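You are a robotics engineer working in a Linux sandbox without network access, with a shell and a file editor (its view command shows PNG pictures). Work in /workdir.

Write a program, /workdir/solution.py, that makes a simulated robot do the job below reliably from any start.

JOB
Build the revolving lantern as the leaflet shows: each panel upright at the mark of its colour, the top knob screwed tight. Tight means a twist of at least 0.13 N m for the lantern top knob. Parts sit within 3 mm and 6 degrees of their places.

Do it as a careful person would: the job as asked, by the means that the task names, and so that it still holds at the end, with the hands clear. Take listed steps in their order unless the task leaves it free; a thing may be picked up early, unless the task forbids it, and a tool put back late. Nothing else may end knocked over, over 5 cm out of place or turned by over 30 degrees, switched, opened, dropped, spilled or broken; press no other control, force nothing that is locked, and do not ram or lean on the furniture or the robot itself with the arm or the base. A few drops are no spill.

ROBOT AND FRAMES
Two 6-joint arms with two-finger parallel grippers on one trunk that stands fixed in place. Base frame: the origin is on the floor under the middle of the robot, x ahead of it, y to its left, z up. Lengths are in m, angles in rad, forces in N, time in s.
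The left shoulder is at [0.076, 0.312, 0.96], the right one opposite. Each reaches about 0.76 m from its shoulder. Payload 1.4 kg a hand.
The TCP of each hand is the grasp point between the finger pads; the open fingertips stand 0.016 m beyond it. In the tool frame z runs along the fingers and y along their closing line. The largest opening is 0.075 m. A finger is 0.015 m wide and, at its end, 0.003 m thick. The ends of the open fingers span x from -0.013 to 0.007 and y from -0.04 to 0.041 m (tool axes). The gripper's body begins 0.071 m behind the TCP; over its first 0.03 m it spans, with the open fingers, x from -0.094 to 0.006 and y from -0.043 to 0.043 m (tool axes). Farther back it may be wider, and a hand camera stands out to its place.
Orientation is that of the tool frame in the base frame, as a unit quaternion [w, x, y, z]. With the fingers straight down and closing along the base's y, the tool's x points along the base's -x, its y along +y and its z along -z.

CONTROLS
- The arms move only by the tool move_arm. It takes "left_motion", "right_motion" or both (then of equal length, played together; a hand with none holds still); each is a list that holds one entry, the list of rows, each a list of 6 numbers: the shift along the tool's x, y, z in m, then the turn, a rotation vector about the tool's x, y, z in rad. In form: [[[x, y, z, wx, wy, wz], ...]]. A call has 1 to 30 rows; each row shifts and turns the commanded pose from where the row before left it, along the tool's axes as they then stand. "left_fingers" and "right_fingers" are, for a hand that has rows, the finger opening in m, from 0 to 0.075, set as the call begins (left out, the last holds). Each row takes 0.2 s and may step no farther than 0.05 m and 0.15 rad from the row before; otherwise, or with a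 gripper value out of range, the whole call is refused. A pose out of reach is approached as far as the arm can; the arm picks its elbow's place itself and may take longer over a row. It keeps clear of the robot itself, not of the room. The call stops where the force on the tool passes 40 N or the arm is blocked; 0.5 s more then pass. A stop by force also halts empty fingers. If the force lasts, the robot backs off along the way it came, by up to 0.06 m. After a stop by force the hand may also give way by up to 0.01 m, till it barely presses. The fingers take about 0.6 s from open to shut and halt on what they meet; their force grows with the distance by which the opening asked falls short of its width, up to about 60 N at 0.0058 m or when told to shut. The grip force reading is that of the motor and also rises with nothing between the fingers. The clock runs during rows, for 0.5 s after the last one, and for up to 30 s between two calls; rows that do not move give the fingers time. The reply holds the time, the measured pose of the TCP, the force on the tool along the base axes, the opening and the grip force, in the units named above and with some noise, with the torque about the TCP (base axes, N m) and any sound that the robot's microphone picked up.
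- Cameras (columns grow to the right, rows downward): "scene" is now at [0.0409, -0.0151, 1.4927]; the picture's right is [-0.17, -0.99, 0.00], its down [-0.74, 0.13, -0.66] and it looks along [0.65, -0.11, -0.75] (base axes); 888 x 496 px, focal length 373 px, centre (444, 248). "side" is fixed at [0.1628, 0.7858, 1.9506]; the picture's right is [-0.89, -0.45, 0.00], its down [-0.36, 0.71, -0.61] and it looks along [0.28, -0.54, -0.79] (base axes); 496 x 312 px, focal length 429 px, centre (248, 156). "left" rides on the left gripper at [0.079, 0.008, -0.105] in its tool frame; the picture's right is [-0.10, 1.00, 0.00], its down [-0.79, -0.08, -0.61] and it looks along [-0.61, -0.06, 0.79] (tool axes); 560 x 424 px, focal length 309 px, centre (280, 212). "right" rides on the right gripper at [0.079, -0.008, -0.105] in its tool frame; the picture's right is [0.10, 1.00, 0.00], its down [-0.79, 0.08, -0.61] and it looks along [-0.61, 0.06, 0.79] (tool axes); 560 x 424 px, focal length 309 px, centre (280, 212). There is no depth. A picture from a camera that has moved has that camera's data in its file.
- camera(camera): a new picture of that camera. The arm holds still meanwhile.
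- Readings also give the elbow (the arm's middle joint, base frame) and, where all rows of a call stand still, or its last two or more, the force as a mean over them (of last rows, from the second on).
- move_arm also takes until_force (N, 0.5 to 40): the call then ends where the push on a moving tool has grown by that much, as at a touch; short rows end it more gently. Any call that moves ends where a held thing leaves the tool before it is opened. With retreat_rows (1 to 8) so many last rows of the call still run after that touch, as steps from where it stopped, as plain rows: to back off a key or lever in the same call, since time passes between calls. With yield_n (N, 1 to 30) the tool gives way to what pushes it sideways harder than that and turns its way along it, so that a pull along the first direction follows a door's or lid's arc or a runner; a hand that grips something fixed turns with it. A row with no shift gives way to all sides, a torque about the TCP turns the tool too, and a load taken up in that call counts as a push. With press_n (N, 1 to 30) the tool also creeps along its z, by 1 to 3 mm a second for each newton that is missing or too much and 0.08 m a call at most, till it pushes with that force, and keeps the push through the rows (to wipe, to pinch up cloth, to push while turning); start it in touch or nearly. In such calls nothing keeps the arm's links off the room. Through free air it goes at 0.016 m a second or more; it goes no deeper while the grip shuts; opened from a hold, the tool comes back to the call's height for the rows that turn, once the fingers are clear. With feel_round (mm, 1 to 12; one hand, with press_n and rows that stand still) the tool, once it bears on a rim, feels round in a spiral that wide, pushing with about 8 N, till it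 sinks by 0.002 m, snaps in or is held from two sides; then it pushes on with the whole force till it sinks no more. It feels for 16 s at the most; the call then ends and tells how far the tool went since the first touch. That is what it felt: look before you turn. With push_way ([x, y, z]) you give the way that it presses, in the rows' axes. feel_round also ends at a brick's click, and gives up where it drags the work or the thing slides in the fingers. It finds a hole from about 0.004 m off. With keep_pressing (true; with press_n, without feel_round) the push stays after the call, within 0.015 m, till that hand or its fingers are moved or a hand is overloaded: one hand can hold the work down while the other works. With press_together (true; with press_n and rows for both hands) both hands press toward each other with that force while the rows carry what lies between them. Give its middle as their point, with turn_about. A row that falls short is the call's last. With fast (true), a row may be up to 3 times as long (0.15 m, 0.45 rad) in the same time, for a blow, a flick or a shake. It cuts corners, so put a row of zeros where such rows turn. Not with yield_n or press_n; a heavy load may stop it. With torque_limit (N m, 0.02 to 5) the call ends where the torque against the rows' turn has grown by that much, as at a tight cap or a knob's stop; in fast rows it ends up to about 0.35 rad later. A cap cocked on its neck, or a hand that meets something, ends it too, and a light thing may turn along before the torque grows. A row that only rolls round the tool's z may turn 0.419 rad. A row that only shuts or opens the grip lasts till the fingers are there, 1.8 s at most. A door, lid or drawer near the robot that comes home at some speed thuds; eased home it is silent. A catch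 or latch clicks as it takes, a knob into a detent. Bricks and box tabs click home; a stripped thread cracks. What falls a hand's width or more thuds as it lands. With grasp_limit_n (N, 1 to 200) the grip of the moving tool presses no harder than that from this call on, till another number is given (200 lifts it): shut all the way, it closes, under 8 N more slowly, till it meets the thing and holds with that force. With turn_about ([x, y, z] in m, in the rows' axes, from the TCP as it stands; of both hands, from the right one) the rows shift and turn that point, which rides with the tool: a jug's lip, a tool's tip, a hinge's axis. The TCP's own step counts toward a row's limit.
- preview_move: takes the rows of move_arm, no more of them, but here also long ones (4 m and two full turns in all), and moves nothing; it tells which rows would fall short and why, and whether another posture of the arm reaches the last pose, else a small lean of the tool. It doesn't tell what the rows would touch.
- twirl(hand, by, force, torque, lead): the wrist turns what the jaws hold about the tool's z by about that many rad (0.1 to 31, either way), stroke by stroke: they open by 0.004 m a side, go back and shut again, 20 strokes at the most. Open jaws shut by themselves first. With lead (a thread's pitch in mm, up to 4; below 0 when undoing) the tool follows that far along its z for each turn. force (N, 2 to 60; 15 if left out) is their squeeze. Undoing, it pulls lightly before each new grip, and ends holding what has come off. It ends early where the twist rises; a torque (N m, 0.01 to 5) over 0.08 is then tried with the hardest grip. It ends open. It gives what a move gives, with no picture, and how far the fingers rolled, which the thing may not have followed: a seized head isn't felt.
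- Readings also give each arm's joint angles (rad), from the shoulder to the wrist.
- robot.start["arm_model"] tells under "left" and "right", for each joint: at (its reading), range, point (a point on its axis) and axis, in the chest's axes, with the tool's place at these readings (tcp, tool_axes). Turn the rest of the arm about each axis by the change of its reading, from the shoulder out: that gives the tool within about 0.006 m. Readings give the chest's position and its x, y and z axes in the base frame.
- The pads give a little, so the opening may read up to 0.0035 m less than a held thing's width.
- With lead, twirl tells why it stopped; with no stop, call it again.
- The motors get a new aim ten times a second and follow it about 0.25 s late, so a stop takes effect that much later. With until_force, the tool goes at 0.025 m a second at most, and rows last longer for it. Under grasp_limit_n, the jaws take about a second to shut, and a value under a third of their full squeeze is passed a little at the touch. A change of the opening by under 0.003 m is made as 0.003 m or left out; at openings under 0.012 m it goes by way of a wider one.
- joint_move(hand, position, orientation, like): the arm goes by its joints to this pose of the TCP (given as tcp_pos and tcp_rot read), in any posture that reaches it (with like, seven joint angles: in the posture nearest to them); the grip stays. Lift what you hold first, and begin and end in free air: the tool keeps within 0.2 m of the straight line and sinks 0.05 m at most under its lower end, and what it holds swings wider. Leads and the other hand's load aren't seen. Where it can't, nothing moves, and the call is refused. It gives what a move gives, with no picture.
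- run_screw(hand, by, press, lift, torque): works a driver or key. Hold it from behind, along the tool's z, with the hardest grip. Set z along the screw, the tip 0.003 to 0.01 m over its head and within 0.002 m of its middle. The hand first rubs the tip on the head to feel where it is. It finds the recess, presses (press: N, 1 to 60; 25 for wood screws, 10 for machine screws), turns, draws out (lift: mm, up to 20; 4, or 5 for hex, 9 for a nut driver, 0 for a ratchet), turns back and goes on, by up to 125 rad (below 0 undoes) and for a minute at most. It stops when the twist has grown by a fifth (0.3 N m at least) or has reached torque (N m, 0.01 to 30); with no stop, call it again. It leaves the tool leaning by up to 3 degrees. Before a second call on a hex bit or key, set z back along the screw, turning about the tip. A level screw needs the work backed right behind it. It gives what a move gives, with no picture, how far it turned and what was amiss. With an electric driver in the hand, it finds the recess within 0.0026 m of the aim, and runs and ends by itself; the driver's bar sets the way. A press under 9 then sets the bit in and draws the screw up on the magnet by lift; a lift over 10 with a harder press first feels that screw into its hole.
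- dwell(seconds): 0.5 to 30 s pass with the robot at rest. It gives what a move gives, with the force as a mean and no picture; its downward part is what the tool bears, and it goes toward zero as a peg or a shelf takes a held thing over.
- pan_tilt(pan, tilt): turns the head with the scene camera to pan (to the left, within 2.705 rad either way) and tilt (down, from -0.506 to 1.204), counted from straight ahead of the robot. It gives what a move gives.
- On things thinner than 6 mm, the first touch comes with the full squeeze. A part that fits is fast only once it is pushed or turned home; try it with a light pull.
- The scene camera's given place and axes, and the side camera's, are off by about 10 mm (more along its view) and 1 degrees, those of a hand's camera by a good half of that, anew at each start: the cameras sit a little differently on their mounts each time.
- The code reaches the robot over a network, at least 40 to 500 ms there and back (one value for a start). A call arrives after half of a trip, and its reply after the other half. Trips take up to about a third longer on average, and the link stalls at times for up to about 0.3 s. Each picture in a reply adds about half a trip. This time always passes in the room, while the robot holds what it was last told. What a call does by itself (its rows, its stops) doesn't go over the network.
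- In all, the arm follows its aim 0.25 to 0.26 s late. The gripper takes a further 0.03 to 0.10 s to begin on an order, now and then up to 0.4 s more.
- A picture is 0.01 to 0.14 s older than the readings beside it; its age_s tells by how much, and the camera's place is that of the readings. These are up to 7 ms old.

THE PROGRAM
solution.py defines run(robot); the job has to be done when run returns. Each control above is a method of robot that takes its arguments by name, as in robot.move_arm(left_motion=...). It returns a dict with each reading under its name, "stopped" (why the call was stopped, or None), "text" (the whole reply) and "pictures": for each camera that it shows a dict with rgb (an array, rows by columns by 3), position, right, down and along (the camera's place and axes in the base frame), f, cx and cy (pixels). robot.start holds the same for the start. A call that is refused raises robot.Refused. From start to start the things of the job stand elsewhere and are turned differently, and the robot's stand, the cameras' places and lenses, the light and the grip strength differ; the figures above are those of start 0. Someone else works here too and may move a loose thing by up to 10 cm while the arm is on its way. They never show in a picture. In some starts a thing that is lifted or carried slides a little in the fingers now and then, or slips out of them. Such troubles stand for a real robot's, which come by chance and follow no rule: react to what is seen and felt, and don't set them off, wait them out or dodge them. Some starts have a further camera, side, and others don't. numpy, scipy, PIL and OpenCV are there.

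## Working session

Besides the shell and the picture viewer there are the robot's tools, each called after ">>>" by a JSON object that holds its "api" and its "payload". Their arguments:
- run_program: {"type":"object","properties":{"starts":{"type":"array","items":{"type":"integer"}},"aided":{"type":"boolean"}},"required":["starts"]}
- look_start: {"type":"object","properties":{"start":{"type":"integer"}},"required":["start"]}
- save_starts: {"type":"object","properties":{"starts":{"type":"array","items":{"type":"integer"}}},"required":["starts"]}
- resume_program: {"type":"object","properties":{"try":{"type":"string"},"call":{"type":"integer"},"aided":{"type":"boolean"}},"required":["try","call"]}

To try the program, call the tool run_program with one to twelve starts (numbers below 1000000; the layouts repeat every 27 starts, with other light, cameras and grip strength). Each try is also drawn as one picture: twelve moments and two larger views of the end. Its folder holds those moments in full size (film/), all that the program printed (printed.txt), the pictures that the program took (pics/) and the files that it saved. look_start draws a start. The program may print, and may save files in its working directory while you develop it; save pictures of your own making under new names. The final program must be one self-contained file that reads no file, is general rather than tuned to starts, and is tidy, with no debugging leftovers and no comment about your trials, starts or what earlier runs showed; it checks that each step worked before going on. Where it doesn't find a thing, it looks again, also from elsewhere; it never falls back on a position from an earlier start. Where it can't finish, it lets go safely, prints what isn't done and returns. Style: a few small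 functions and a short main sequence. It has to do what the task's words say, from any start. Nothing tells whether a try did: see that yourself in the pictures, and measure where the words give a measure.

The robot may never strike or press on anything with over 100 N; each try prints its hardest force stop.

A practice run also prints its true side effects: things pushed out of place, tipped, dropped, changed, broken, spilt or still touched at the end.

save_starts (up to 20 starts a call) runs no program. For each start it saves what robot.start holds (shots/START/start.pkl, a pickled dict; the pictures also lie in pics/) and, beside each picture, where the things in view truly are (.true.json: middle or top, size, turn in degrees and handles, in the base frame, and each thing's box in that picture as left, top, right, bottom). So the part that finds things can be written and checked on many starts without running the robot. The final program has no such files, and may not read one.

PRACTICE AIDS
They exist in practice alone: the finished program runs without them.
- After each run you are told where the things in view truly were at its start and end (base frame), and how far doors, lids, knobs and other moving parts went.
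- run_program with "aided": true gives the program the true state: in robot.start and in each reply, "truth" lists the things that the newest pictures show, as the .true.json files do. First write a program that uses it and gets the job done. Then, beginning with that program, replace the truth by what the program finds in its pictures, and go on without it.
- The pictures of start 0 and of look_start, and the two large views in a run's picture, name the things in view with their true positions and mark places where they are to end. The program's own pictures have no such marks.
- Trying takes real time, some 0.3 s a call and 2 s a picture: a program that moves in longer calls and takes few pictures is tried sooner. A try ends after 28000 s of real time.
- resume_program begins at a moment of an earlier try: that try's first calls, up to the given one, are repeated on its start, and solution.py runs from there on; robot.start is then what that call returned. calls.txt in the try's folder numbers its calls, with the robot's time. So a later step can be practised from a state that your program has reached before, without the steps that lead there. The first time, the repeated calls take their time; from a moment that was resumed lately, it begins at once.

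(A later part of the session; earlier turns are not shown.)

```bash
cd /workdir; cat src/p7_handling.py
```

```text
# ---------------------------------------------------------------- taking and putting

# How a part is held: at which points (the best first), how wide it is there, how far beyond the TCP the point lies
# (all in mm), along which lines the fingers may close, with what force, and how far off level (degrees).
Grip = namedtuple("Grip", "points width depth lines force tilts", defaults=[(0,)])
ROUND = rz(degrees(0, 360, 15))[:, :, 1]
GRIPS = {
    "base": Grip([(0, 0, 168), (0, 0, 179)], 5.8, 6, ROUND, 200),
    "light": Grip([(0, 0, 14)], 30, 11, ROUND, 25),
    "drum": Grip([(0, 0, 63.5)], 15.8, 9, ROUND, 30),
    "post": Grip([(0, 0, z) for z in (117, 105, 127)], 18, 2, ROUND[::6], 200),
    "panel": Grip([(x, 0, 111) for x in (0, -15, 15, -30, 30)], 4.1, 3, ROUND[::12], 200, (0, -4, 4, -7.5, 7.5)),
    "roof": Grip([(0, 0, 20)], 23.8, 9, ROUND, 200),
    "knob": Grip([(0, 0, 10)], 25.2, 10, ROUND, 200),
    "tip": Grip([(0, 0, 144)], 30, 11, ROUND[::12], 10),
}
# Grips that only serve to bring a part nearer.
ASKEW = rx(np.add.outer(degrees(0, 360, 90), degrees(-15, 16, 15)).ravel())[:, :, 1]
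KNOB_ASKEW = Grip([(0, 0, 13)], 29, 10, ASKEW, 200)
KNOB_AT_A_STRETCH = Grip([(3, 0, 12)], 29, 12, rx(degrees(0, 360, 10))[:, :, 1], 200, (0, -10, 10, -20, 20))
ROOF_BARS = [Grip([R @ (x, 0, 9) for x in (-27, 27)], 24, 13, rz(degrees(-20, 21, 10))[:, :, 1] @ R.T, 200)
             for R in rz(degrees(0, 360, 90))]
BACK = frame(p=(0, 0, -0.05))
Plan = namedtuple("Plan", "arm part grip grasp goal lift drop")


def grasps(part, grip):
    """Poses of the tool, in the part's frame, with the fingers at various slants, and their ranks."""
    T, tilts = part.pose, np.array(grip.tilts)
    lines = grip.lines @ T[:3, :3].T
    R = rz(heading(lines[np.abs(lines[:, 2]) < 0.2]) - np.pi / 2) @ rx(tilts * DEG)[:, None]
    R = R[:, :, None] @ ry(np.pi - degrees(-50, 76, 5))
    points = apply(T, np.array(grip.points) * MM)
    poses = inverse(T) @ frame(R, points[:, None, None, None] - R[..., 2] * grip.depth * MM)
    point, tilt = np.indices(poses.shape[:4])[:2].reshape(2, -1)
    return poses.reshape(-1, 4, 4), point + np.abs(tilts[tilt])


def between_pads(part, T):
    """A part's poses in the hand once the fingers have shut: a panel lies flat to the pads, midway between them."""
    if kind(part) != "panel":
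        return T
    T = frame(turn(np.cross(T[..., :3, 1] * np.sign(T[..., 1, 1:2]), [0, 1, 0]))) @ T
    return shifted(T, -T[..., :3, 3] * [0, 1, 0])


def stations(T, rise):
    """The tool's poses at a place, on the way back along the fingers and on the way straight up."""
    return np.stack([T, T @ frame(p=BACK[:3, 3] / 2), T @ BACK, shifted(T, rise / 2 * UP), shifted(T, rise * UP)], -3)


def slant(T):
    """How far the fingers are from pointing straight down."""
    return np.pi - lean(T)


def options(cell, part, grip, goals, lift, drop, suits=None):
    """The ways of moving a part that are in reach, the easiest first: arm, grasp, goal and the tool's pose there."""
    holders, found = [arm for arm in cell.arms if arm.held is part], []
    held, rank = (inverse(part.local)[None], np.zeros(1)) if holders else grasps(part, grip)
    for arm in holders or [arm for arm in cell.arms if not arm.held]:
        leeway = np.ones(1) if holders else arm.leeway(stations(part.pose @ held, lift)).min(-1)
        near = np.flatnonzero(leeway > 0.01)
        if len(near) and len(goals):
            put = goals[:, None] @ inverse(between_pads(part, inverse(held[near])))
            leeway = np.minimum(leeway[near], arm.leeway(stations(put, drop)).min(-1))
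            cost = 0.15 / (np.clip(leeway, 0, 0.5) + 0.1) + 0.3 * slant(put) + 0.06 * rank[near]
            good = (leeway > 0.01) & (suits(arm, put) if suits else True)
            found += [(cost[i, j], arm, held[near[j]], goals[i], put[i, j]) for i, j in np.argwhere(good)]
    return [option[1:] for option in sorted(found, key=lambda option: option[0])]


def plan_move(cell, part, goals, lift, drop, suits=None, grip=None):
    """A way to take the part and put it at one of the goals that is in reach and clear of things, or None."""
    grip = grip or GRIPS[kind(part)]
    width, known = grip.width * MM, {}
    carried = [body for arm in cell.arms for body in arm.hand.family()]
    others = cKDTree(skin([body for body in cell.apart_from(part) if body not in carried]))
    own = cKDTree(skin(part.family()))

    def room(arm, T, rise, opening, obstacles, slack):
        key = arm, opening, obstacles, (T.round(3) + 0.0).tobytes()
        if key not in known:
            arm.spread_fingers(opening)
            q = joints(arm.root, stations(T, rise))
            known[key] = arm.clearance(q[:1], obstacles, 0.01, slack, False)[0]
            if known[key] >= 0.006:
                known[key] = arm.clearance(q[:5 if rise else 3], obstacles, 0.01, slack, False).min()
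            arm.spread_fingers(arm.width)
        return known[key]

    def can_take(arm, T, margin):
        return (room(arm, T, 0, width + 0.022, others, 0.004) >= margin
                and room(arm, T, 0, width + 0.022, own, 0.008) >= margin)

    reachable = options(cell, part, grip, goals, lift, drop, suits)
    for margin in (0.01, 0.006):
        for arm, grasp, goal, put in reachable:
            if ((arm.held or can_take(arm, part.pose @ grasp, margin))
                    and room(arm, put, drop, width + 0.008, others, 0.005) >= margin):
                return Plan(arm, part, grip, grasp, goal, lift, drop)
    return None


def reach_for(cell, plan):
    """Look at the part from close by and, if it is where the plan has it, put the open fingers round it."""
    arm, part = plan.arm, plan.part
    cell.make_room(arm)
    planned, thing = part.pose @ plan.grasp, part.parent or part
    cell.travel(arm, planned @ BACK, fingers=plan.grip.width * MM + 0.022, rest=1)
    view = cell.view(arm)
    seen = cell.refit(view, thing)
    change = gap(planned, part.pose @ plan.grasp)
    print(" reach", part.name, arm.name, "tilt", round(slant(planned) / DEG), "change", show(change), round(cell.share, 2))  # dev
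    debug(cell, view, f"reach {part.name}")  # dev
    if not seen or norm(change[:3]) > 0.018 or norm(change[3:]) > 12 * DEG:
        find_again(cell, thing)
        raise Trouble(f"the {part.name} is not where it was")
    arm.line(part.pose @ plan.grasp @ frame(p=(0, 0, -0.025)))
    arm.settle(part.pose @ plan.grasp, 1.5 * MM, planned[:3, 2])


def pick(cell, plan):
    """Take the part and lift it."""
    arm, part, grip = plan.arm, plan.part, plan.grip
    reach_for(cell, plan)
    arm.set_fingers(0, grip.force)
    if not max(0.4 * grip.width, grip.width - 8) < arm.width / MM < 1.1 * grip.width + 2:
        let_go(arm, 0.022)
        raise Lost(part, "was not between the fingers")
    arm.take(part)
    part.local = between_pads(part, shifted(inverse(plan.grasp), (part.local @ plan.grasp)[:3, 3] * [1, 0, 1]))
    arm.line(shifted(arm.pose, (plan.lift + 0.003) * UP), 0.008)


def let_go(arm, extra=0.008, parent=None):
    """Open the fingers and draw the hand back along them."""
    arm.give(parent)
    arm.set_fingers(arm.width + extra + 0.002)
    arm.line(arm.pose @ BACK)


def set_down(cell, plan):
    """Carry the held part to its goal on the table, and see how it has come to rest."""
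    arm, at = plan.arm, plan.goal @ inverse(plan.part.local)
    cell.travel(arm, shifted(at, plan.drop * UP))
    arm.settle(shifted(at, 0.005 * UP), 2 * MM)
    arm.line(shifted(at, -0.003 * UP), 0.004)
    let_go(arm, 0.012)
    find_again(cell, plan.part)


# ---------------------------------------------------------------- fitting a part to the lantern

LEANS = turn(np.array([(a, b, 0) for a in (0, -1, 1) for b in (0, -1, 1)]) * 3.5 * DEG)


def put_at(things, poses):
    for thing, pose in zip(things, poses):
        thing.pose = pose


def posts_of(base):
    return [part for part in base.children if kind(part) == "post"]


def leaning(base):
    return [post for post in posts_of(base) if lean(post.local) > 2.2 * DEG]


def see_posts(cell, views):
    """Fit the lantern's posts to the views: each stands upright, or leans as far as its hole lets it."""
    for post in posts_of(cell.things["base"]):
        before, tries = post.local, []
        for n, R in enumerate(LEANS):
            post.local = frame(R, before[:3, 3])
            spread = 1.5 if n else 0.4
            match = fit(views, [Play([post], post.pose, (0.01, 0.01, 0.01, spread, spread, 1))], cell.world(), (8, 4, 2))
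            tries.append((match.share(post) - (0.09 if n else 0), post.local))
            if n == 0 and (match.share(post) > 0.85 or match.count(post) < 40):
                break
        post.local = frame(max(tries, key=lambda item: item[0])[1][:3, :3], before[:3, 3])
        if post not in leaning(post.parent):
            post.local = frame(p=before[:3, 3])


class Fitting:
    """One hand leads a part down onto its seat in the lantern while the other hand's camera watches."""

    def __init__(self, cell, plan):
        self.cell, self.arm, self.part, self.base = cell, plan.arm, plan.part, cell.things["base"]
        self.watcher = cell.other_arm(plan.arm)
        self.seat, self.top, self.watching = inverse(self.base.pose) @ plan.goal, plan.drop, None

    def tool(self, height, aside=(0, 0)):
        """The tool's pose that holds the part so high over its seat."""
        return self.base.pose @ self.seat @ frame(p=(*aside, height)) @ inverse(self.part.local)

    def miss(self):
        return gap(self.base.pose @ self.seat, self.part.pose)

    def watch(self, height):
        """Bring the watcher to where it sees the part's foot at this height, across the other camera's line of sight."""
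        cell, watcher, at = self.cell, self.watcher, self.tool(height)
        foot, corners = at @ self.part.local, self.part.shape.corners
        swept = [self.arm.skin_at(T) for T in stations(self.tool(0), self.top)]
        poses = cell.vantages(watcher, foot[:3, 3], 0.22, 0.4, 0.035, *swept)
        if not len(poses):
            raise Trouble("there is no place to watch from")
        eyes = (poses @ watcher.mount)[:, :3, 3] - foot[:3, 3]
        hand = [Body("hand", body.shape, at @ body.local) for body in self.arm.fingers + self.arm.knuckles]
        apart = heading(eyes) - heading((at @ self.arm.mount)[:3, 3] - foot[:3, 3])
        cost = (3 if kind(self.part) == "panel" else 1.2) * np.cos(apart) ** 2 + 0.8 * unit(eyes)[:, 2] ** 2
        cost += 4 * norm(eyes) + 0.15 * norm(joints(watcher.root, poses) - watcher.q)
        cost -= 2 * unhidden(eyes + foot[:3, 3], apply(foot, corners[corners[:, 2] < 3 * MM]), cell.apart_from(self.part) + hand)
        cell.travel(watcher, poses[cost.argmin()], 0.025, fingers=0.075, rest=1)
        view, before = cell.view(watcher), self.base.middle
        debug(cell, view, "watch")  # dev
        if not cell.refit(view, self.base) or norm(self.base.middle - before) > 0.025:
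            find_again(cell, self.base)
            raise Trouble("the lantern is not where it was")
        self.watching = view.pose

    def fit_views(self, views):
        """Fit the lantern and the part to both views, from several guesses, and keep what fits best."""
        things, tries = [self.base, self.part, views[1]], []
        pivot, spread = (self.arm.pose, (3, 1, 3, 2, 3, 2)) if self.arm.held else (self.part.pose, (2, 2, 4, 2, 2, 2))
        if self.arm.held and kind(self.part) == "panel":
            self.part.local, spread = between_pads(self.part, self.part.local), (3, 0.15, 3, 0.15, 3, 0.15)
        first = [thing.pose for thing in things]
        for reaches, swing in (NEAR, 0), (NEAR[2:], 0), (WIDE, 0), (NEAR, 6), (NEAR, -6):
            put_at(things, first)
            self.part.pose = pivot @ frame(ry(swing * DEG)) @ inverse(pivot) @ self.part.pose
            plays = [Play([self.base, views[1]], frame(p=self.base.middle), (6, 6, 3, 0.5, 0.5, 1)),
                     on_table(self.base, (2, 2, 0.5, 0.2, 0.2, 1.5)), Play([self.part], pivot, spread)]
            match = fit(views, plays, self.cell.world(), reaches)
            score = match.share(self.part) + match.share(*self.base.family()) - 0.03 * (len(tries) > 1)
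            tries.append((score, match, [thing.pose for thing in things]))
            score, match, poses = max(tries, key=lambda item: item[0])
            if len(tries) > 1 and match.share(self.part) > 0.82 and match.share(*self.base.family()) > 0.65:
                break
        put_at(things, poses)
        return match

    def sight(self):
        """See with both cameras where the lantern stands and how the part lies; tell how much of the part is seen."""
        views = [self.cell.view(self.arm), self.cell.view(self.watcher)]
        views[1].pose = self.watching
        before = self.part.local, self.base.pose  # dev
        match = self.fit_views(views)
        self.watching = views[1].pose
        see_posts(self.cell, views)
        print("  sight", round(match.share(*self.base.family()), 2), round(match.share(self.part), 2), "slid", show(gap(inverse(before[0]), inverse(self.part.local))), "base", show(gap(before[1], self.base.pose))[:3], "miss", show(self.miss()), [float(round(lean(b.local) / DEG, 1)) for b in leaning(self.base)])  # dev
        debug(self.cell, views, f"sight {self.part.name}")  # dev
        if match.share(*self.base.family()) < 0.4:
            raise Trouble("the lantern is not where it was")
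        if self.arm.held and leaning(self.base):
            raise Trouble("a post leans")
        return match.share(self.part)

    def align(self, height):
        for _ in range(4):
            self.arm.settle(self.tool(height), 1.5 * MM, tries=2)
            if self.sight() < 0.3:
                raise Trouble(f"the {self.part.name} is not to be seen in the fingers")
            if norm(self.miss()[:2]) < 2 * MM and norm(self.miss()[3:]) < 1.2 * DEG:
                return

    def poke(self, height, aside):
        """Feel down past the rim at this height, and stop as soon as the part is pushed aside. True if it got past."""
        self.arm.settle(self.tool(height + 4 * MM, aside), 0.8 * MM, tries=5)
        start, through = self.miss(), max(height - 4.5 * MM, 2.6 * MM)
        for depth in (1, 3.5, 6, 8.5):
            self.arm.line(self.tool(height - depth * MM, aside), 0.003)
            miss = self.miss()
            if miss[2] < through or norm(miss[:2] - start[:2]) > 2.5 * MM:
                break
        print("  poke", round(height * 1e3), show(start)[:3], depth, show(miss))  # dev
        return miss[2] < through

    def enter(self, height):
        """Get the part past the rim at this height; where it lands on the rim, lift it and try a little aside."""
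        for n in range(8):
            if n % 2 == 0:
                self.align(height + 7 * MM)
            if self.poke(height, 0.35 * MM * np.sqrt(n) * rz(2.4 * n)[:2, 0]):
                return
        raise Trouble(f"the {self.part.name} does not go in")

    def wiggle(self, height):
        """Press toward this height while circling, which frees a part that has wedged."""
        self.arm.follow([self.tool(height, 2 * MM * R[:2, 0]) for R in rz(degrees(0, 361, 60))] + [self.tool(height)], 0.005)

    def lower(self, height):
        """Lead the part down in short steps, as long as it follows."""
        step = 0.008
        while self.miss()[2] > height + 3 * MM:
            top = self.miss()[2]
            aim = max(top - step, height - 3 * MM)
            self.arm.line(self.tool(aim), 0.005)
            step = min(1.5 * step, 0.02)
            if self.miss()[2] > max((top + aim) / 2, height + 3 * MM):
                self.wiggle(self.miss()[2] - 0.008)
                print("  wiggled", round(aim * 1e3), show(self.miss()))  # dev
                step = 0.008
                if self.miss()[2] > top - 2.5 * MM:
                    return

    def lead_in(self, rims):
        """Bring the held part over the lantern and down past its rims onto its seat; failing that, back up."""
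        self.watch(rims[0])
        self.cell.travel(self.arm, self.tool(self.top), 0.012)
        try:
            self.sight()
            if self.top > rims[0] + 0.03:
                self.align(self.top - 0.012)
            for rim in rims:
                self.enter(rim)
            if rims[-1] > 0.05:
                self.lower(rims[-1] - 0.025)
                self.sight()
            self.lower(0)
            if self.miss()[2] > 4 * MM:
                self.sight()
                self.lower(0)
            print("  down", show(self.miss()))  # dev
            if self.miss()[2] > 6 * MM:
                raise Trouble(f"the {self.part.name} sticks")
        except Trouble:
            self.arm.line(shifted(self.arm.pose, max(self.top - self.miss()[2], 0) * UP), 0.008)
            raise

    def release(self):
        """Let go of the part, and check that it sits on its seat."""
        self.arm.line(self.tool(self.miss()[2] - 0.005), 0.005)
        let_go(self.arm, parent=self.base)
        self.part.local = self.seat @ frame(p=max(self.miss()[2], 0) * UP)
        seen, miss = self.sight(), self.miss()
        if seen < 0.35 or norm(miss[:2]) > 3 * MM or miss[2] > 3.5 * MM or norm(miss[3:5]) > 5 * DEG:
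            raise Lost(self.part, "does not sit right")
        if kind(self.part) != "post" or self.part not in leaning(self.base):
            self.part.local = self.seat
```

```bash
cd /workdir; cat src/p8_job.py; cat dev/go.py dev/harness.py dev/lib.py dev/dry.py dev/mock.py dev/ed.py; cat solution.py
```

```text
# ---------------------------------------------------------------- making things ready for a step

# A step of the leaflet: the part, its seats on the base (all alike), how far it is lifted from where it rests,
# how high over its seat it is clear of the lantern, and at which heights it meets a rim on its way down.
Step = namedtuple("Step", "name seats lift clear rims")
SPIN, QUARTERS = rz(degrees(0, 360, 15)), rz(degrees(0, 360, 90))
BEST_SPOT, BEST_HEADING = np.array([0.36, -0.02]), -5 * DEG


def free_poses(cell, thing, poses, margin):
    """Those of the poses at which the thing is on the table and clear of all else."""
    carried = [body for arm in cell.arms for body in arm.hand.family()]
    others = cKDTree(skin([body for body in cell.apart_from(thing) if body not in carried]))
    points = apply(inverse(thing.pose), skin(thing.family()))
    points = points[np.unique(np.round(points / 0.008), axis=0, return_index=True)[1]]
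    inset = np.clip(np.ptp(points[:, :2], axis=0).max() / 2, 0.035, 0.06)
    return (T for T in poses if apply(T, thing.shape.middle)[0] > cell.table_edge + inset
            and np.isinf(others.query(apply(T, points), distance_upper_bound=margin)[0]).all())


def way_between(A, B, lift):
    """Poses on the straight way from A to B, so much higher."""
    d = gap(A, B)
    return shifted(A @ nudge(np.linspace(0, 1, int(norm(d[:3]) / 0.01 + norm(d[3:]) / 0.15) + 2)[:, None] * d), lift * UP)


def carry_lantern(cell, plan):
    """Take the lantern by its rod, move it straight to the goal and see where it has got to."""
    arm, at = plan.arm, plan.goal @ plan.grasp
    try:
        pick(cell, plan)
        arm.line(shifted(at, plan.lift * UP), 0.01)
    finally:
        if arm.held:
            arm.line(shifted(arm.pose, (at[2, 3] - 0.003 - arm.pose[2, 3]) * UP), 0.005, rest=1)
            let_go(arm, 0.02)
        plan.part.pose = resting(plan.part.shape, upright(plan.part.pose)[:3, :3], plan.part.middle)
    find_again(cell, plan.part)


def awkwardness(cell, T):
    """How ill a pose of the lantern suits the arms."""
    reach = np.min([norm(T[..., :2, 3] - arm.root[:2]) for arm in cell.arms], axis=0)
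    askew = np.abs(wrap(heading(T[..., :3, 0]) - BEST_HEADING, np.pi / 2))
    return 0.5 * norm(T[..., :2, 3] - BEST_SPOT) + 0.25 * askew + 3 * np.maximum(reach - 0.385, 0)


def place_lantern(cell, gain=0.05):
    """Move the lantern by its rod to where the hands get at it from all sides, if that is better by so much."""
    base = cell.things["base"]
    now = heading(base.pose[:3, 0])
    spots = np.mgrid[0.3:0.5:0.01, -0.16:0.2:0.015, TABLE:1].reshape(3, -1).T
    poses = frame(rz(now - wrap(now - BEST_HEADING, np.pi / 2) + np.array([0, -8, 8]) * DEG)[:, None], spots).reshape(-1, 4, 4)
    cost = awkwardness(cell, poses)
    order = [i for i in np.argsort(cost) if cost[i] < awkwardness(cell, base.pose) - gain]
    for pose, lift in itertools.product(itertools.islice(free_poses(cell, base, poses[order], 0.012), 40), (0.01, 0.045)):
        way = way_between(base.pose, pose, lift)[1:]
        plan = len(list(free_poses(cell, base, way, 0.006))) == len(way) and plan_move(cell, base, pose[None], lift, lift)
        if plan:
            print("shift", show(gap(base.pose, pose)), lift)  # dev
            carry_lantern(cell, plan)
            return True
    return False


def straighten_posts(cell):
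    """Pinch the top of each leaning post toward where it should be, which lets it fall upright again."""
    base = cell.things["base"]
    for post in leaning(base):
        R = max(QUARTERS, key=lambda R: R[:, 1] @ post.local[:3, 2])
        across = R[:, 0] * (R[:, 0] @ post.local[:3, 2]) * 0.144
        tip = Body("tip", post.shape, frame(R, post.local[:3, 3] + across), base)
        base.children.remove(tip)
        plan = plan_move(cell, tip, tip.pose[None], 0, 0)
        if not plan:
            raise Trouble("a leaning post is out of reach")
        reach_for(cell, plan)
        plan.arm.set_fingers(0.016, plan.grip.force)
        let_go(plan.arm, 0.02)
        post.local = frame(p=post.local[:3, 3])


def rests(cell, part, arm):
    """Free spots for the part on the table, near the arm and out of the lantern's way."""
    spots = np.mgrid[0.3:0.54:0.03, -0.5:0.51:0.04].reshape(2, -1).T
    spots = spots[np.minimum(norm(spots - cell.things["base"].middle[:2]), norm(spots - BEST_SPOT)) > 0.18]
    spots = spots[np.abs(norm(spots - arm.root[:2]) - 0.36) < 0.1]
    room = cKDTree(skin(cell.apart_from(part))[:, :2]).query(spots)[0]
    spots = spots[np.argsort(0.1 * norm(spots - BEST_SPOT) - np.minimum(room, 0.12))]
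    free = free_poses(cell, part, [resting(part.shape, np.eye(3), spot) for spot in spots], 0.025)
    return [T[:2, 3] for T in itertools.islice(free, 14)]


def regrasp(cell, part):
    """Put a part down where it is easier to take: standing if it can be stood up, else with its top toward the robot."""
    ways = [(rz(degrees(-90, 91, 15)) @ ry(-np.pi / 2), None)]
    if kind(part) in ("light", "drum", "roof", "knob"):
        ways[:0] = (SPIN[::2], None), (SPIN[::2] @ ry(-20 * DEG), None)
    if kind(part) == "knob":
        ways += (ways[-1][0], KNOB_ASKEW), (LYING, None), (LYING, KNOB_ASKEW), (LYING, KNOB_AT_A_STRETCH)
    if kind(part) == "roof":
        ways += [(SPIN[::2], grip) for grip in ROOF_BARS]
    spot = cell.things["base"].middle[:2] if norm(cell.things["base"].middle[:2] - BEST_SPOT) < 0.12 else BEST_SPOT
    areas = [rests(cell, part, arm) for arm in sorted(cell.arms, key=lambda arm: norm(arm.root[:2] - spot))]
    for (turns, grip), spots in itertools.product(ways, areas):
        goals = np.array([resting(part.shape, R, spot) for spot in spots for R in turns])
        plan = plan_move(cell, part, goals, 0.02, 0.025, grip=grip)
        if plan:
            print("regrasp", part.name, plan.arm.name, round(slant(part.pose @ plan.grasp) / DEG), round(slant(plan.goal @ plan.grasp) / DEG), "lean", round(lean(plan.goal) / DEG), plan.goal[:2, 3].round(2), bool(grip))  # dev
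            if not plan.arm.held:
                pick(cell, plan)
            set_down(cell, plan)
            return True
    return False


def stand_knob(cell):
    """Stand the knob up while the lantern is low and not yet in the way, since it has to be taken from straight above."""
    knob = cell.things["knob"]
    return lean(knob.pose) > 30 * DEG and regrasp(cell, knob)


def shows_in(cell, part, holder, local, spread):
    """Whether a close look shows the part about at this place in a holder; if so, it is noted to be there."""
    part.attach(holder)
    for view in itertools.islice(close_views(cell, part, 0.6), 2):
        part.local = local
        cell.refit(view, holder)
        match = fit([view], [Play([part], part.pose, spread)], cell.world(), NEAR)
        print(" shows in", part.name, holder.name, round(match.share(part), 2), round(match.count(part)), show(gap(local, part.local)))  # dev
        debug(cell, view, f"shows in {part.name}")  # dev
        if match.share(part) > 0.55 and match.count(part) > 12:
            return True
    return False


def recover(cell, step):
    """Find a lost part: in the lantern, in the block that it came from, or somewhere on the table."""
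    part, base = cell.things[step.name], cell.things["base"]
    last, (holder, home) = part.pose, cell.homes[part]
    seat = min(step.seats, key=lambda T: norm(gap(base.pose @ T, last)[3:]))
    if norm((base.pose @ seat - last)[:2, 3]) < 0.03 and shows_in(cell, part, base, seat, (1, 1, 8, 2, 2, 2)):
        return
    if holder and shows_in(cell, part, holder, home, (1, 1, 4, 2, 2, 2)):
        return
    part.attach(None)
    part.pose = resting(part.shape, last[:3, :3], apply(last, part.shape.middle))
    find_again(cell, part)


def make_ready(cell):
    """Look the table over, and put things where the next steps need them."""
    for step in leaflet():
        if cell.things[step.name] in cell.lost:
            recover(cell, step)
            cell.lost.remove(cell.things[step.name])
    look_over(cell)
    straighten_posts(cell)
    for _ in range(6):
        if any(arm.held for arm in cell.arms) or not (stand_knob(cell) or place_lantern(cell)):
            return


# ---------------------------------------------------------------- the job

def leaflet():
    """The steps in their order."""
    yield Step("light", frame(SPIN, (0, -0.026, 0.018)), 0.02, 0.005, [0.004])
    yield Step("drum", frame(SPIN, (0, 0, 0.062)), 0.02, 0.118, [0.064])
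    for k, R in enumerate(QUARTERS):
        yield Step(f"post {k + 1}", frame(QUARTERS, R @ (0.056, 0.056, 0.010)), 0.02, 0.012, [0.011])
    for colour in ("green", "yellow", "blue", "red"):
        seats = frame(QUARTERS[MARKS[colour]]) @ frame(QUARTERS[1::2], (0.056, 0, 0.0235))
        yield Step(colour, seats, 0.026, 0.135, [0.1345, 0.1195])
    yield Step("roof", frame(QUARTERS, (0, 0, 0.144)), 0.02, 0.036, [0.035, 0.014])
    yield Step("knob", frame(SPIN, (0, 0, 0.174)), 0.02, 0.008, [0.0055])


def sits(cell, step):
    """Whether the step's part is known to sit on its seat."""
    part = cell.things[step.name]
    miss = gap(min(step.seats, key=lambda T: norm(gap(T, part.local)[3:])), part.local)
    return part.parent is cell.things["base"] and norm(miss[:3]) < 3 * MM and norm(miss[3:5]) < 4 * DEG


def for_twirling(cell):
    """The test whether poses of an arm's tool suit the screwing: it needs the nearer arm, straight from above."""
    return lambda arm, poses: (slant(poses) < 2 * DEG) & (arm is cell.nearest_arm(cell.things["base"]))


def try_step(cell, step):
    part, base = cell.things[step.name], cell.things["base"]
    make_ready(cell)
    if sits(cell, step):
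        return True
    lift = step.clear + 0.01 if part.parent is base else step.lift
    plan = plan_move(cell, part, base.pose @ step.seats, lift, step.clear + 0.02)
    if not plan:
        if not regrasp(cell, part):
            raise Trouble(f"the {part.name} is out of reach")
        return False
    if not plan.arm.held:
        pick(cell, plan)
    fitting = Fitting(cell, plan)
    fitting.lead_in(step.rims)
    fitting.release()
    return True


def persist(cell, action, *details, tries=8):
    """Repeat an action till it tells that it is done, as long as there are tries left."""
    for _ in range(tries):
        try:
            if action(cell, *details) is not False:
                return True
        except Trouble as trouble:
            print(f"Trying again: {trouble}.")
            if isinstance(trouble, Lost):
                cell.lost.append(trouble.part)
    return False
"""dev only: run the steps from a checkpoint on"""
from harness import *
def go(robot,run=None,tag=None,until=None,tries=6):
    robot=wrap_robot(robot)
    if run: c=load(robot,run,tag)
    else:
        c=Cell(robot);raise_arms(c)
        if not persist(c,survey,tries=3): print('FAILED survey');return
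        save(c,'survey')
    steps=list(leaflet());names=[s.name for s in steps]
    for step in steps[names.index(tag)+1 if tag in names else 0:]:
        ok=persist(c,try_step,step,tries=tries)
        truth(c,'base',*([kind(c.things[step.name]),step.name] if step.name not in ('post 1','post 2','post 3') else []))
        if not ok: print('FAILED',step.name);return
        save(c,step.name)
        if step.name==until: break
    return c
"""dev only: checkpoints, overlays, truth"""
import lib,os
from lib import *
from spy import Spy
def debug(cell,views,label):
    r=cell.robot
    for view in (views if isinstance(views,list) else [views]):
        n=len(r.shots);r.shots.append(label)
        os.makedirs('v',exist_ok=True)
        pickle.dump(dict(label=f'{n} {label} call {r.n}',jpg=cv2.imencode('.png',view.image.astype(np.uint8))[1],f=view.f,pose=view.pose,tint=view.table_tint,truth=r.truth,bodies=[(b.name,b.pose,b.parent.name if b.parent else None) for b in cell.things.values()],arms=[(a.q,a.width,a.mount) for a in cell.arms]),open(f'v/{n:03d}.pkl','wb'))
        open('views.txt','a').write(f'{n} {label} call {r.n}\n')
lib.debug=debug
def wrap_robot(robot):
    r=Spy(robot);r.shots=[];return r
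def save(cell,tag):
    r=cell.robot
    for o in [cell]+cell.arms: o.robot=None
    pickle.dump(cell,open(f'ck_{tag}.pkl','wb'))
    for o in [cell]+cell.arms: o.robot=r
    print(f'== {tag}: call {r.n}, {r.t:.0f} s, cpu {time.process_time():.0f}')
    open('ck.txt','a').write(f'{tag} {r.n}\n')
def load(robot,run,tag):
    cell=pickle.load(open(f'/workdir/runs/{run}/ck_{tag}.pkl','rb'))
    robot.n=int(dict(l.rsplit(' ',1) for l in open(f'/workdir/runs/{run}/ck.txt'))[tag])
    for o in [cell]+cell.arms: o.robot=robot
    for b in cell.things.values():
        k=b.name.split()[0]
        if k in SHAPES: b.shape=SHAPES[k]
    return cell
def truth(cell,*names):
    base=[t for t in cell.robot.truth or [] if t['name']=='lantern base']
    for t in cell.robot.truth or []:
        if NAMES.get(t['name']) in names and base:
            d=(np.array(t['centre'])-base[0]['centre'])@rz(base[0]['yaw']*DEG)*1e3
            if norm(d[:2])<130: print('  TRUE',NAMES[t['name']],d[:2].round() if t is not base[0] else t['centre'],t['yaw']-base[0]['yaw']*(t is not base[0]),t.get('tilt'),(np.array(t.get('foot_top_z'))*1e3-740).round())
import glob,sys,pickle,json,time
def debug(*a): pass
def show(d): return (d*np.repeat([1e3,1/DEG],3)).round(1)
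for _f in sorted(glob.glob('/workdir/src/p*.py')): exec(compile(open(_f).read(),_f,'exec'))
from sheet import sheet
np.set_printoptions(precision=4,suppress=True,linewidth=170)
def draw(view,bodies,others=[],S=1,flip=True,box=None,creases=True):
    im=cv2.resize(view.image.astype(np.uint8),None,fx=S,fy=S,interpolation=cv2.INTER_CUBIC)
    for b in bodies:
        o=Outline(view,[b],[x for x in bodies+others if x is not b],creases)
        for p in o.pixels:
            x,y=(p*S).astype(int);im[y:y+2,x:x+2]=(255,0,255)
    if box is not None:
        x,y,w=[int(v*S) for v in box];im=im[max(y,0):y+w,max(x,0):x+w]
    return np.ascontiguousarray(im[::-1,::-1] if flip else im)
PAL=np.array([(90,160,160),(200,30,30),(170,130,70),(110,60,40),(255,160,0),(255,255,255),(255,255,0),(0,200,0),(0,0,255),(60,60,60),(255,0,255)],np.uint8)
def classes(view,flip=True):
    im=PAL[view.looks.argmax(0)];return np.ascontiguousarray(im[::-1,::-1] if flip else im)
NAMES={'lantern base':'base','battery tea light':'light','paper fish drum':'drum','grooved post':'post','carp panel':'red','moon panel':'yellow','lotus panel':'green','boat panel':'blue','lantern roof':'roof','lantern top knob':'knob','slotted block':'rack','post block':'stand'}
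def truth_bodies(s):
    T={}
    for f in glob.glob(f'/workdir/shots/{s%27}/pics/*.true.json')+glob.glob(f'/workdir/shots/{s%27+27}/pics/*.true.json'):
        for t in json.load(open(f))['things']: T[(t['name'],tuple(t['centre']))]=t
    out=[]
    for (n,c),t in sorted(T.items()):
        R=rz(t['yaw']*DEG);n=NAMES[n]
        if n=='knob': R=R@ry(-np.pi/2)
        out.append(Body(n,SHAPES[n],frame(R,np.array(c)-R@SHAPES[n].middle)))
    return out
"""dev only: the planning of the whole job with perfect arms and eyes"""
import lib
from mock import *
def follow(self,poses,step=.03,fingers=None,rest=0,**o):
    if fingers is not None: self.width=fingers
    if self.leeway(np.array(poses)).min()<-0.02: print('   !out of reach',self.name,self.leeway(np.array(poses)).min().round(2),sys._getframe(2).f_code.co_name,sys._getframe(3).f_code.co_name)
    self.stand_at(poses[-1]);self.aim=self.reading
def set_fingers(self,width,force=200):
    self.width=width or sys._getframe(1).f_locals['grip'].width*MM;self.stand_at(self.reading)
class V: pose=np.eye(4)
def find_again(cell,body):
    if not body.parent and 5*DEG<lean(body.pose)<40*DEG: body.pose=resting(body.shape,np.eye(3),body.middle)
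    elif not body.parent: body.pose=resting(body.shape,body.pose[:3,:3],body.middle)
def refit(self,*a,**k): self.share=1;return True
Arm.follow=follow;Arm.set_fingers=set_fingers;Cell.view=lambda s,a=None:V();Cell.refit=refit
lib.find_again=find_again;lib.look_over=lambda c:c.make_room()
Fitting.sight=lambda s:1
def release(self): let_go(self.arm,parent=self.base);self.part.local=self.seat
Fitting.release=release
def quiet(*a,**k):
    t=' '.join(map(str,a))
    if not t.startswith(('  ',' reach')): print('  ',t)
lib.print=quiet
def dry(s):
    c=cell_for(s);c.homes={b:(b.parent,b.local) for b in c.things.values()};c.table_edge=.27
    t=time.time();print('layout',s)
    for step in leaflet():
        if not persist(c,try_step,step,tries=3) : print('   FAILED',step.name,c.things[step.name].middle.round(3));
        if step.name=='light': print('   lantern',c.things['base'].middle[:2].round(2),round(wrap(heading(c.things['base'].pose[:3,0]),np.pi/2)/DEG))
        for a in c.arms:
            if a.held: c.things.pop(a.give().name)
    print('   ',round(time.time()-t),'s',flush=True)
if __name__=='__main__':
    for s in eval(sys.argv[1]): dry(s)
from lib import *
class Dummy: pass
def cell_for(s):
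    r=Dummy();r.start=pickle.load(open(f'/workdir/shots/{s}/start.pkl','rb'))
    c=Cell(r);k=0
    B=truth_bodies(s)
    for b in B:
        if b.name=='post': k+=1;b.name=f'post {k}'
        c.things[b.name]=b
    for b in B:
        if b.name.startswith('post'): b.attach(c.things['stand'])
        if b.name in MARKS: b.attach(c.things['rack'])
    for a in c.arms: a.stand_at(chain(a.root,a.parking)[-1]);a.aim=a.reading
    return c
def sub(p,*pairs):
    s=open(p).read()
    for a,b in pairs:
        assert a in s,(p,a)
        s=s.replace(a,b)
    open(p,'w').write(s)
def between(p,a,b,new):
    s=open(p).read();i=s.index(a);j=s.index(b,i) if b else len(s)
    open(p,'w').write(s[:i]+new+s[j:])
P={int(f[5]):f for f in sorted(__import__('glob').glob('src/p*.py'))}
import sys;sys.path.insert(0,'/workdir/dev')
from go import *
def run(robot):
    c=go(robot,tries=5)
    if not c: return
    robot=c.robot;s=int(os.getcwd().split('start')[-1])
    base,knob=c.things['base'],c.things['knob']
    def get(c):
        c.plan=plan_move(c,knob,knob.pose[None],0,0,for_twirling(c));reach_for(c,c.plan)
    if not persist(c,get,tries=3): return
    arm=c.plan.arm;n=arm.name;save(c,'round')
    def tell(r,tag):
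        arm.note(r);print(tag,r['time_s'],show(gap(base.pose,arm.pose))[:3],'roll',r[n+'_joint angles'][-1],'F',r[n+'_contact_force'],'T',r[n+'_ft_torque'],'w',r[n+'_gripper_width'],r[n+'_finger_force'],'|',r['text'].split('head pan')[-1].split('\n',1)[-1].replace('\n','; '))
    def look():
        debug(c,c.view(arm),'twirled');truth(c,'base','knob')
        return [t['foot_top_z'][0] for t in robot.truth if 'knob' in t['name']][0]
    def roll(a,rows=1,**o): return robot.move_arm(**{n+'_motion':[[[0,0,0,0,0,a]]*rows+[[0]*6]*2]},**o)
    z0=look()
    for i in range(8):
        r=robot.twirl(hand=n,by=9,force=(15,25)[s%2],torque=0.2,lead=1);tell(r,'twirl');z=look()
        if r['stopped']: break
        if i==0 and z>z0-.0005:
            tell(robot.move_arm(**{n+'_motion':[[[0]*6]],n+'_fingers':0.0},grasp_limit_n=200),'shut')
            tell(roll(-.1,8),'back');tell(roll(.1,16,press_n=5),'pressed');look()
    save(c,'twirled')
    tell(robot.move_arm(**{n+'_motion':[[[0]*6]*3],n+'_fingers':0.04},grasp_limit_n=200),'open')
    if s%2==0:
        tell(roll(-.05),'free');tell(roll(-.05),'free');tell(roll(.05),'free');tell(roll(.05),'free')
    tell(robot.move_arm(**{n+'_motion':[[[0]*6]*5],n+'_fingers':0.0},grasp_limit_n=200),'shut')
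    if s%2==0:
        for i in range(10): tell(roll(-.025),'undo')
        look()
    for i in range(22):
        tell(roll(.025),'more')
        if i%7==6: look()
    for i in range(8): tell(roll(.025,press_n=15,keep_pressing=True),'more pressed')
    look()
    tell(robot.move_arm(**{n+'_motion':[[[0]*6]*3],n+'_fingers':0.04}),'open')
    robot.move_arm(**{n+'_motion':[[[0,0,-.02,0,0,0]]*2]});look()
```

```bash
cd /workdir; cat src/p4_vision.py
```

```text
# ---------------------------------------------------------------- seeing

# Per material: mean and spread of log red/green, log blue/green and log brightness, against the table's.
TINTS = {
    "table": ([0.01, 0.0, -0.1], [0.05, 0.035, 0.3]),
    "red": ([0.92, -0.08, -0.35], [0.19, 0.05, 0.35]),
    "wood": ([0.43, -0.38, -0.35], [0.05, 0.07, 0.45]),
    "block": ([0.51, -0.19, -0.4], [0.05, 0.05, 0.3]),
    "brass": ([0.35, -0.54, -0.45], [0.12, 0.09, 0.35]),
    "white": ([0.28, -0.07, 0.2], [0.06, 0.06, 0.25]),
    "yellow": ([0.44, -0.72, -0.05], [0.06, 0.11, 0.3]),
    "green": ([-0.2, -0.31, -0.5], [0.14, 0.07, 0.35]),
    "blue": ([-0.12, 0.34, -0.4], [0.12, 0.1, 0.35]),
    "grey": ([0.25, -0.02, -0.85], [0.06, 0.045, 0.3]),
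    "other": ([0.4, -0.1, -0.3], [0.6, 0.5, 1.2]),
}
GOLDEN = [M["wood"], M["brass"], M["yellow"]]


def likeness(tint):
    """Per material, how much each pixel looks like it."""
    looks = []
    for mean, spread in TINTS.values():
        d2 = (((tint - np.float32(mean)) / np.float32(spread)) ** 2).sum(-1)
        looks.append((1 + d2 / 8) ** -5.5 / np.prod(spread))
    looks = np.array(looks, np.float32)
    looks /= looks.sum(0)
    wood, brass, yellow = looks[GOLDEN]
    looks[GOLDEN] = wood + 0.7 * brass, brass + 0.7 * (wood + yellow), yellow + 0.7 * brass
    return looks


def sample(image, pixels):
    """The image's values at these places; the middle of its first pixel is (0.5, 0.5)."""
    xy = (pixels.reshape(len(pixels), -1, 2) - 0.5).astype(np.float32)
    values = cv2.remap(image, xy, None, cv2.INTER_LINEAR, borderMode=cv2.BORDER_REPLICATE)
    return values.reshape(pixels.shape[:-1] + image.shape[2:])


def camera_pose(picture):
    axes = np.array([picture["right"], picture["down"], picture["along"]]).T
    return frame(Rotation.from_matrix(axes).as_matrix(), picture["position"])


class View:
    """A picture, the place of its camera and how much each pixel looks like each material."""

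    def __init__(self, picture, pose, earlier_tint=None):
        self.image, self.pose = picture["rgb"].astype(np.float32), pose
        self.f, self.centre = picture["f"], np.array([picture["cx"], picture["cy"]])
        self.size = np.array(self.image.shape[1::-1])
        logs = np.log(cv2.GaussianBlur(self.image, (0, 0), 0.6) + 10)
        tint = np.dstack([logs[..., 0] - logs[..., 1], logs[..., 2] - logs[..., 1], logs.mean(2)])
        self.table_tint = self.find_table_tint(tint, earlier_tint)
        self.looks = likeness(tint - self.table_tint)

    def find_table_tint(self, tint, earlier):
        pixels = np.mgrid[4:self.size[0]:8, 4:self.size[1]:8].reshape(2, -1).T
        spots = self.on_level(pixels, TABLE)
        values = tint[pixels[:, 1], pixels[:, 0]][(np.abs(spots[:, :2] - [0.55, 0]) < [0.3, 0.55]).all(1)]
        teal = values[(values[:, 0] < -0.08) & (np.abs(values[:, 1]) < 0.22) & (values[:, 2] > 4)]
        if len(teal) < 100 and earlier is not None:
            return earlier
        return np.median(teal, axis=0) if len(teal) else np.array([-0.26, 0, 4.95])

    @property
    def eye(self):
        return self.pose[:3, 3]

    def project(self, points):
        local = (points - self.eye) @ self.pose[:3, :3]
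        return local[..., :2] / np.maximum(local[..., 2:], 0.01) * self.f + self.centre

    def rays(self, pixels):
        return unit(np.c_[(pixels - self.centre) / self.f, np.ones(len(pixels))]) @ self.pose[:3, :3].T

    def on_level(self, pixels, height):
        rays = self.rays(pixels)
        return self.eye + rays * ((height - self.eye[2]) / np.minimum(rays[:, 2:], -1e-3))

    def inside(self, pixels, border=3):
        return ((pixels > border) & (pixels < self.size - border)).all(-1)

    def unexplained(self, bodies):
        """The looks, with what these bodies account for made to look like the table."""
        looks = self.looks.copy()
        for body in bodies:
            for material, points in body.shape.solids:
                points = apply(body.pose, points)
                if ((points - self.eye) @ self.pose[:3, 2]).min() > 0.02:
                    outline = cv2.convexHull(self.project(points).round().astype(np.int32))
                    for m in {M[material], *GOLDEN, M["white" if body.name in MARKS else material]}:
                        cv2.fillConvexPoly(looks[m], outline, 0)
                        cv2.polylines(looks[m], [outline], True, 0, 3)
        looks[M["table"]] = np.minimum(looks[M["table"]] + (self.looks - looks).sum(0), 1)
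        return looks

    def read(self, looks, points, materials):
        """How much the places of these points look like their materials; nothing outside the picture."""
        pixels = self.project(points)
        x, y = np.moveaxis(np.clip(pixels, 0, self.size - 1).astype(int), -1, 0)
        return looks[materials, y, x] * self.inside(pixels, 0)

    def stencil(self, bodies, others=(), across=16):
        """A grid of points over the bodies as they would show: points, materials, which are on them and which beside."""
        pixels = np.clip(self.project(np.vstack([apply(b.pose, b.shape.corners) for b in bodies])),
                         -self.size, 2 * self.size)
        low, high = pixels.min(0), pixels.max(0)
        step = max(np.sqrt(np.prod(high - low)) / across, 1)
        grid = np.mgrid[low[0] - 1.5 * step:high[0] + 2 * step:step, low[1] - 1.5 * step:high[1] + 2 * step:step]
        rays = self.rays(grid.reshape(2, -1).T)
        depth, material, owner = cast([*bodies, *others], self.eye, rays)
        on = (owner >= 0) & (owner < len(bodies))
        beside = cv2.dilate(on.reshape(grid.shape[1:]).astype(np.uint8), np.ones((3, 3))).ravel().astype(bool) & ~on
        depth[beside] = np.median(depth[on]) if on.any() else 1
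        keep = on | beside
        return self.eye + rays[keep] * depth[keep, None], material[keep], on[keep], beside[keep]

    def agreement(self, bodies, others, materials=MATERIALS[:-1]):
        """How much the picture looks like the bodies where it should show these materials, and at how many points."""
        points, material, on, _ = self.stencil(bodies, others, across=60)
        use = on & np.isin(material, [M[name] for name in materials]) & self.inside(self.project(points))
        return self.read(self.looks, points[use], material[use]).sum() / max(use.sum(), 1), use.sum()


class Outline:
    """The points of the bodies' edges that a view should show, and the materials on their two sides."""

    def __init__(self, view, bodies, others, creases=False):
        rows = []
        for number, body in enumerate(bodies):
            shape, T = body.shape, body.pose
            sights = unit(apply(inverse(T), view.eye) - shape.points)
            facing = np.einsum("nsk,nk->ns", shape.sides, sights) > 0
            use = (facing[:, 0] != facing[:, 1]) | facing.all(1) & shape.sharp & creases
            use &= ~shape.flat.any(1) | (np.abs((shape.flat * sights).sum(1)) > 0.2)
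            ways = shape.tangents[use] * shape.length[use, None]
            rows.append(np.c_[apply(T, shape.points[use]), ways @ T[:3, :3].T, np.full(use.sum(), number)])
        rows = np.vstack(rows)
        rows = rows[view.inside(view.project(rows[:, :3])) & ((rows[:, :3] - view.eye) @ view.pose[:3, 2] > 0.02)]
        points, pixels = rows[:, :3], view.project(rows[:, :3])
        along = view.project(points + rows[:, 3:6]) - pixels
        normals = unit(along)[:, ::-1] * [1, -1]
        rays = view.rays(np.vstack([pixels, pixels - 1.2 * normals, pixels + 1.2 * normals]))
        depth, material, owner = (a.reshape(3, -1) for a in cast(bodies + others, view.eye, rays))
        distance = norm(points - view.eye)
        own = (owner[1:] >= 0) & (owner[1:] < len(bodies))
        clear = (depth[0] > distance - 1 * MM) & (own | (depth[1:] > distance - 1 * MM)).all(0)
        keep = clear & own.any(0) & (creases | (material[1] != material[2]))
        self.view, self.points, self.pixels, self.normals = view, points[keep], pixels[keep], normals[keep]
        self.bodies, self.number = bodies, rows[keep, 6].astype(int)
        self.material, self.own = material[1:, keep], own[:, keep] & (material[1:, keep] != M["other"])
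        self.weight = np.minimum(norm(along[keep]) / 4, 1) * np.where(self.material[0] == self.material[1], 0.3, 1)

    def measure(self, reach):
        """Score each place across each edge point: is an edge there, with the right materials beside it?"""
        steps = np.arange(-reach - 2, reach + 2.1, 0.5)
        lines = self.pixels[:, None] + self.normals[:, None] * steps[:, None]
        tangents = self.normals[:, None, ::-1] * [1, -1]
        colours = sum(sample(self.view.image, lines + t * tangents) for t in (-1.2, 0, 1.2)) / 3
        change = norm(colours[:, 5:-3] - colours[:, 3:-5])
        step = np.zeros(change.shape)
        for side in (0, 1):
            for material in np.unique(self.material[side, self.own[side]]):
                rows = self.own[side] & (self.material[side] == material)
                look = sample(self.view.looks[material], lines[rows])
                near = np.maximum(*((look[:, :-8], look[:, 2:-6]), (look[:, 8:], look[:, 6:-2]))[side])
                far = (look[:, 8:], look[:, :-8])[side]
                behind = self.material[1 - side, rows, None]
                contrast = np.where(behind == material, far, 1 - np.where(behind == M["other"], 0.6, 0.85) * far)
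                step[rows] += near * contrast / self.own[:, rows].sum(0)[:, None]
        peak = np.pad((change[:, 1:-1] >= change[:, :-2]) & (change[:, 1:-1] > change[:, 2:]), ((0, 0), (1, 1)))
        before, after = np.roll(change, 1, 1), np.roll(change, -1, 1)
        self.offsets = steps[4:-4] + peak * 0.25 * (after - before) / (2 * change - before - after + 1e-6)
        self.scores = peak * step * change / (change + 12)

    def motion(self, play):
        """How far each point moves across its edge, in pixels, as the play's things shift and turn."""
        local = apply(inverse(self.view.pose), self.points)
        slope = np.c_[self.normals, -(self.normals * local[:, :2]).sum(1) / local[:, 2]] * self.view.f / local[:, 2:]
        slope = slope @ self.view.pose[:3, :3].T @ play.pivot[:3, :3]
        moved = np.array([(body in play.bodies()) - (self.view in play.things) for body in self.bodies])
        return np.c_[slope, np.cross(apply(inverse(play.pivot), self.points), slope)] * moved[self.number, None]


class Play(namedtuple("Play", "things pivot spread")):
    """How far some bodies or views may be off together, along and about the pivot frame's axes (mm, degrees)."""

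    def bodies(self):
        return [body for thing in self.things if isinstance(thing, Body) for body in thing.family()]


class Match(namedtuple("Match", "found shown information")):
    """Per body, how much of its edges a fit has found and how much should show; and how well the plays are known."""

    def share(self, *bodies):
        return sum(self.found[body] for body in bodies) / (self.count(*bodies) + 1)

    def count(self, *bodies):
        return sum(self.shown[body] for body in bodies)


def fit(views, plays, world, reaches=(12, 5, 2.5, 2), fixed=()):
    """Move things within their plays till their edges, and those of the fixed bodies, lie on the views' edges."""
    bodies = list(dict.fromkeys([*fixed, *(body for play in plays for body in play.bodies())]))
    others = [body for body in world if body not in bodies]
    prior = np.diag(np.ravel([play.spread * np.repeat([MM, DEG], 3) for play in plays]) ** -2)
    so_far, found, shown, information = np.zeros(len(prior)), [0] * len(bodies), [0] * len(bodies), 0 * prior
    for reach in reaches:
        outlines = [o for o in (Outline(v, bodies, others, creases=reach <= 2) for v in views) if len(o.points)]
        if not outlines:
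            break
        for outline in outlines:
            outline.measure(reach)
        J = np.vstack([np.hstack([outline.motion(play) for play in plays]) for outline in outlines])
        offsets, scores, weight, number = (np.concatenate([getattr(outline, name) for outline in outlines])
                                           for name in ("offsets", "scores", "weight", "number"))
        d = np.zeros(len(prior))
        for width in np.geomspace(reach * 0.6, max(reach * 0.12, 0.5), 8):
            vote = scores ** 2 * np.exp(-0.5 * ((offsets - (J @ d)[:, None]) / width) ** 2)
            w = weight * vote.sum(1) / (vote.sum(1) + 0.05) / max(width, 0.7) ** 2
            aim = (vote * offsets).sum(1) / (vote.sum(1) + 1e-9)
            information = J.T @ (J * w[:, None])
            d = np.linalg.solve(information + prior, J.T @ (w * aim) - prior @ so_far)
        hit = ((scores > 0.15) & (np.abs(offsets - (J @ d)[:, None]) < 1)).any(1)
        found, shown = np.bincount(number, weight * hit, len(bodies)), np.bincount(number, weight, len(bodies))
        so_far += d
        for play, step in zip(plays, d.reshape(-1, 6)):
            for thing in play.things:
                thing.pose = play.pivot @ nudge(step) @ inverse(play.pivot) @ thing.pose
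    return Match(dict(zip(bodies, found)), dict(zip(bodies, shown)), information)


def on_table(body, spread=(15, 15, 1.5, 0.5, 0.5, 15)):
    return Play([body], frame(p=body.middle), spread)


def resting(shape, R, spot, level=TABLE):
    """The pose of a shape that lies so turned on a level, with its middle over the spot."""
    return frame(R, np.r_[spot[:2] - (R @ shape.middle)[:2], level - (shape.corners @ R[2]).min()])


def likely_poses(view, body, looks, turns, low, high):
    """Where on the table, between two corners, the picture looks like the body: scores and poses, best first."""
    size = np.sort(np.ptp(body.shape.corners, axis=0))[1]
    main, found = body.shape.material[0], []
    step = np.clip(size / 10, 2.5 * MM, 10 * MM)
    spots = np.mgrid[low[0]:high[0]:step, low[1]:high[1]:step].reshape(2, -1).T
    spots = np.c_[spots, np.full(len(spots), TABLE + min(size / 2, 12 * MM))]
    blur = max(view.f * size / norm(spots.mean(0) - view.eye) / 6, 0.5)
    seen = cv2.GaussianBlur(looks[list(set(body.shape.material) - {M["other"]})].sum(0), (0, 0), blur)
    spots = spots[view.read(seen[None], spots, 0) > 0.15]
    tiles = np.round(spots[:, :2] / (0.2 * (view.eye[2] - TABLE)))
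    for tile in np.unique(tiles, axis=0):
        near = spots[(tiles == tile).all(1)] * [1, 1, 0]
        for R in turns:
            body.pose = resting(body.shape, R, near.mean(0))
            points, material, on, beside = view.stencil(body.family())
            solid = on & (material != M["other"])
            points = points + (near - near.mean(0))[:, None]
            within, around = (mask / max(mask.sum(), 1) for mask in (solid, beside))
            scores = view.read(looks, points, np.where(solid, material, main)) @ (within - 0.5 * around)
            scores *= 0.3 + 0.7 * view.read(looks, points, M["table"]) @ around
            found.append((scores.max(), resting(body.shape, R, near[scores.argmax()])))
    return sorted(found, key=lambda item: -item[0])


def search(view, body, world, turns, low, high):
    """Put the body where the view shows it best, and tell how well it fits there, from 0 to 1."""
    before, tried, best = body.pose, [], (0, body.pose)
    looks = view.unexplained([other for other in world if other not in body.family()])
    for score, pose in likely_poses(view, body, looks, turns, low, high):
        if score < 0.1 or len(tried) == 4:
            break
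        if all(norm(pose[:3, 3] - other[:3, 3]) > 0.015 or norm(gap(pose, other)[3:]) > 20 * DEG for other in tried):
            tried.append(pose)
            body.pose = pose
            share = fit([view], [on_table(body)], world).share(*body.family())
            best = max(best, (np.sqrt(share * score), body.pose), key=lambda item: item[0])
    body.pose = best[1] if best[0] else before
    return best[0]
```

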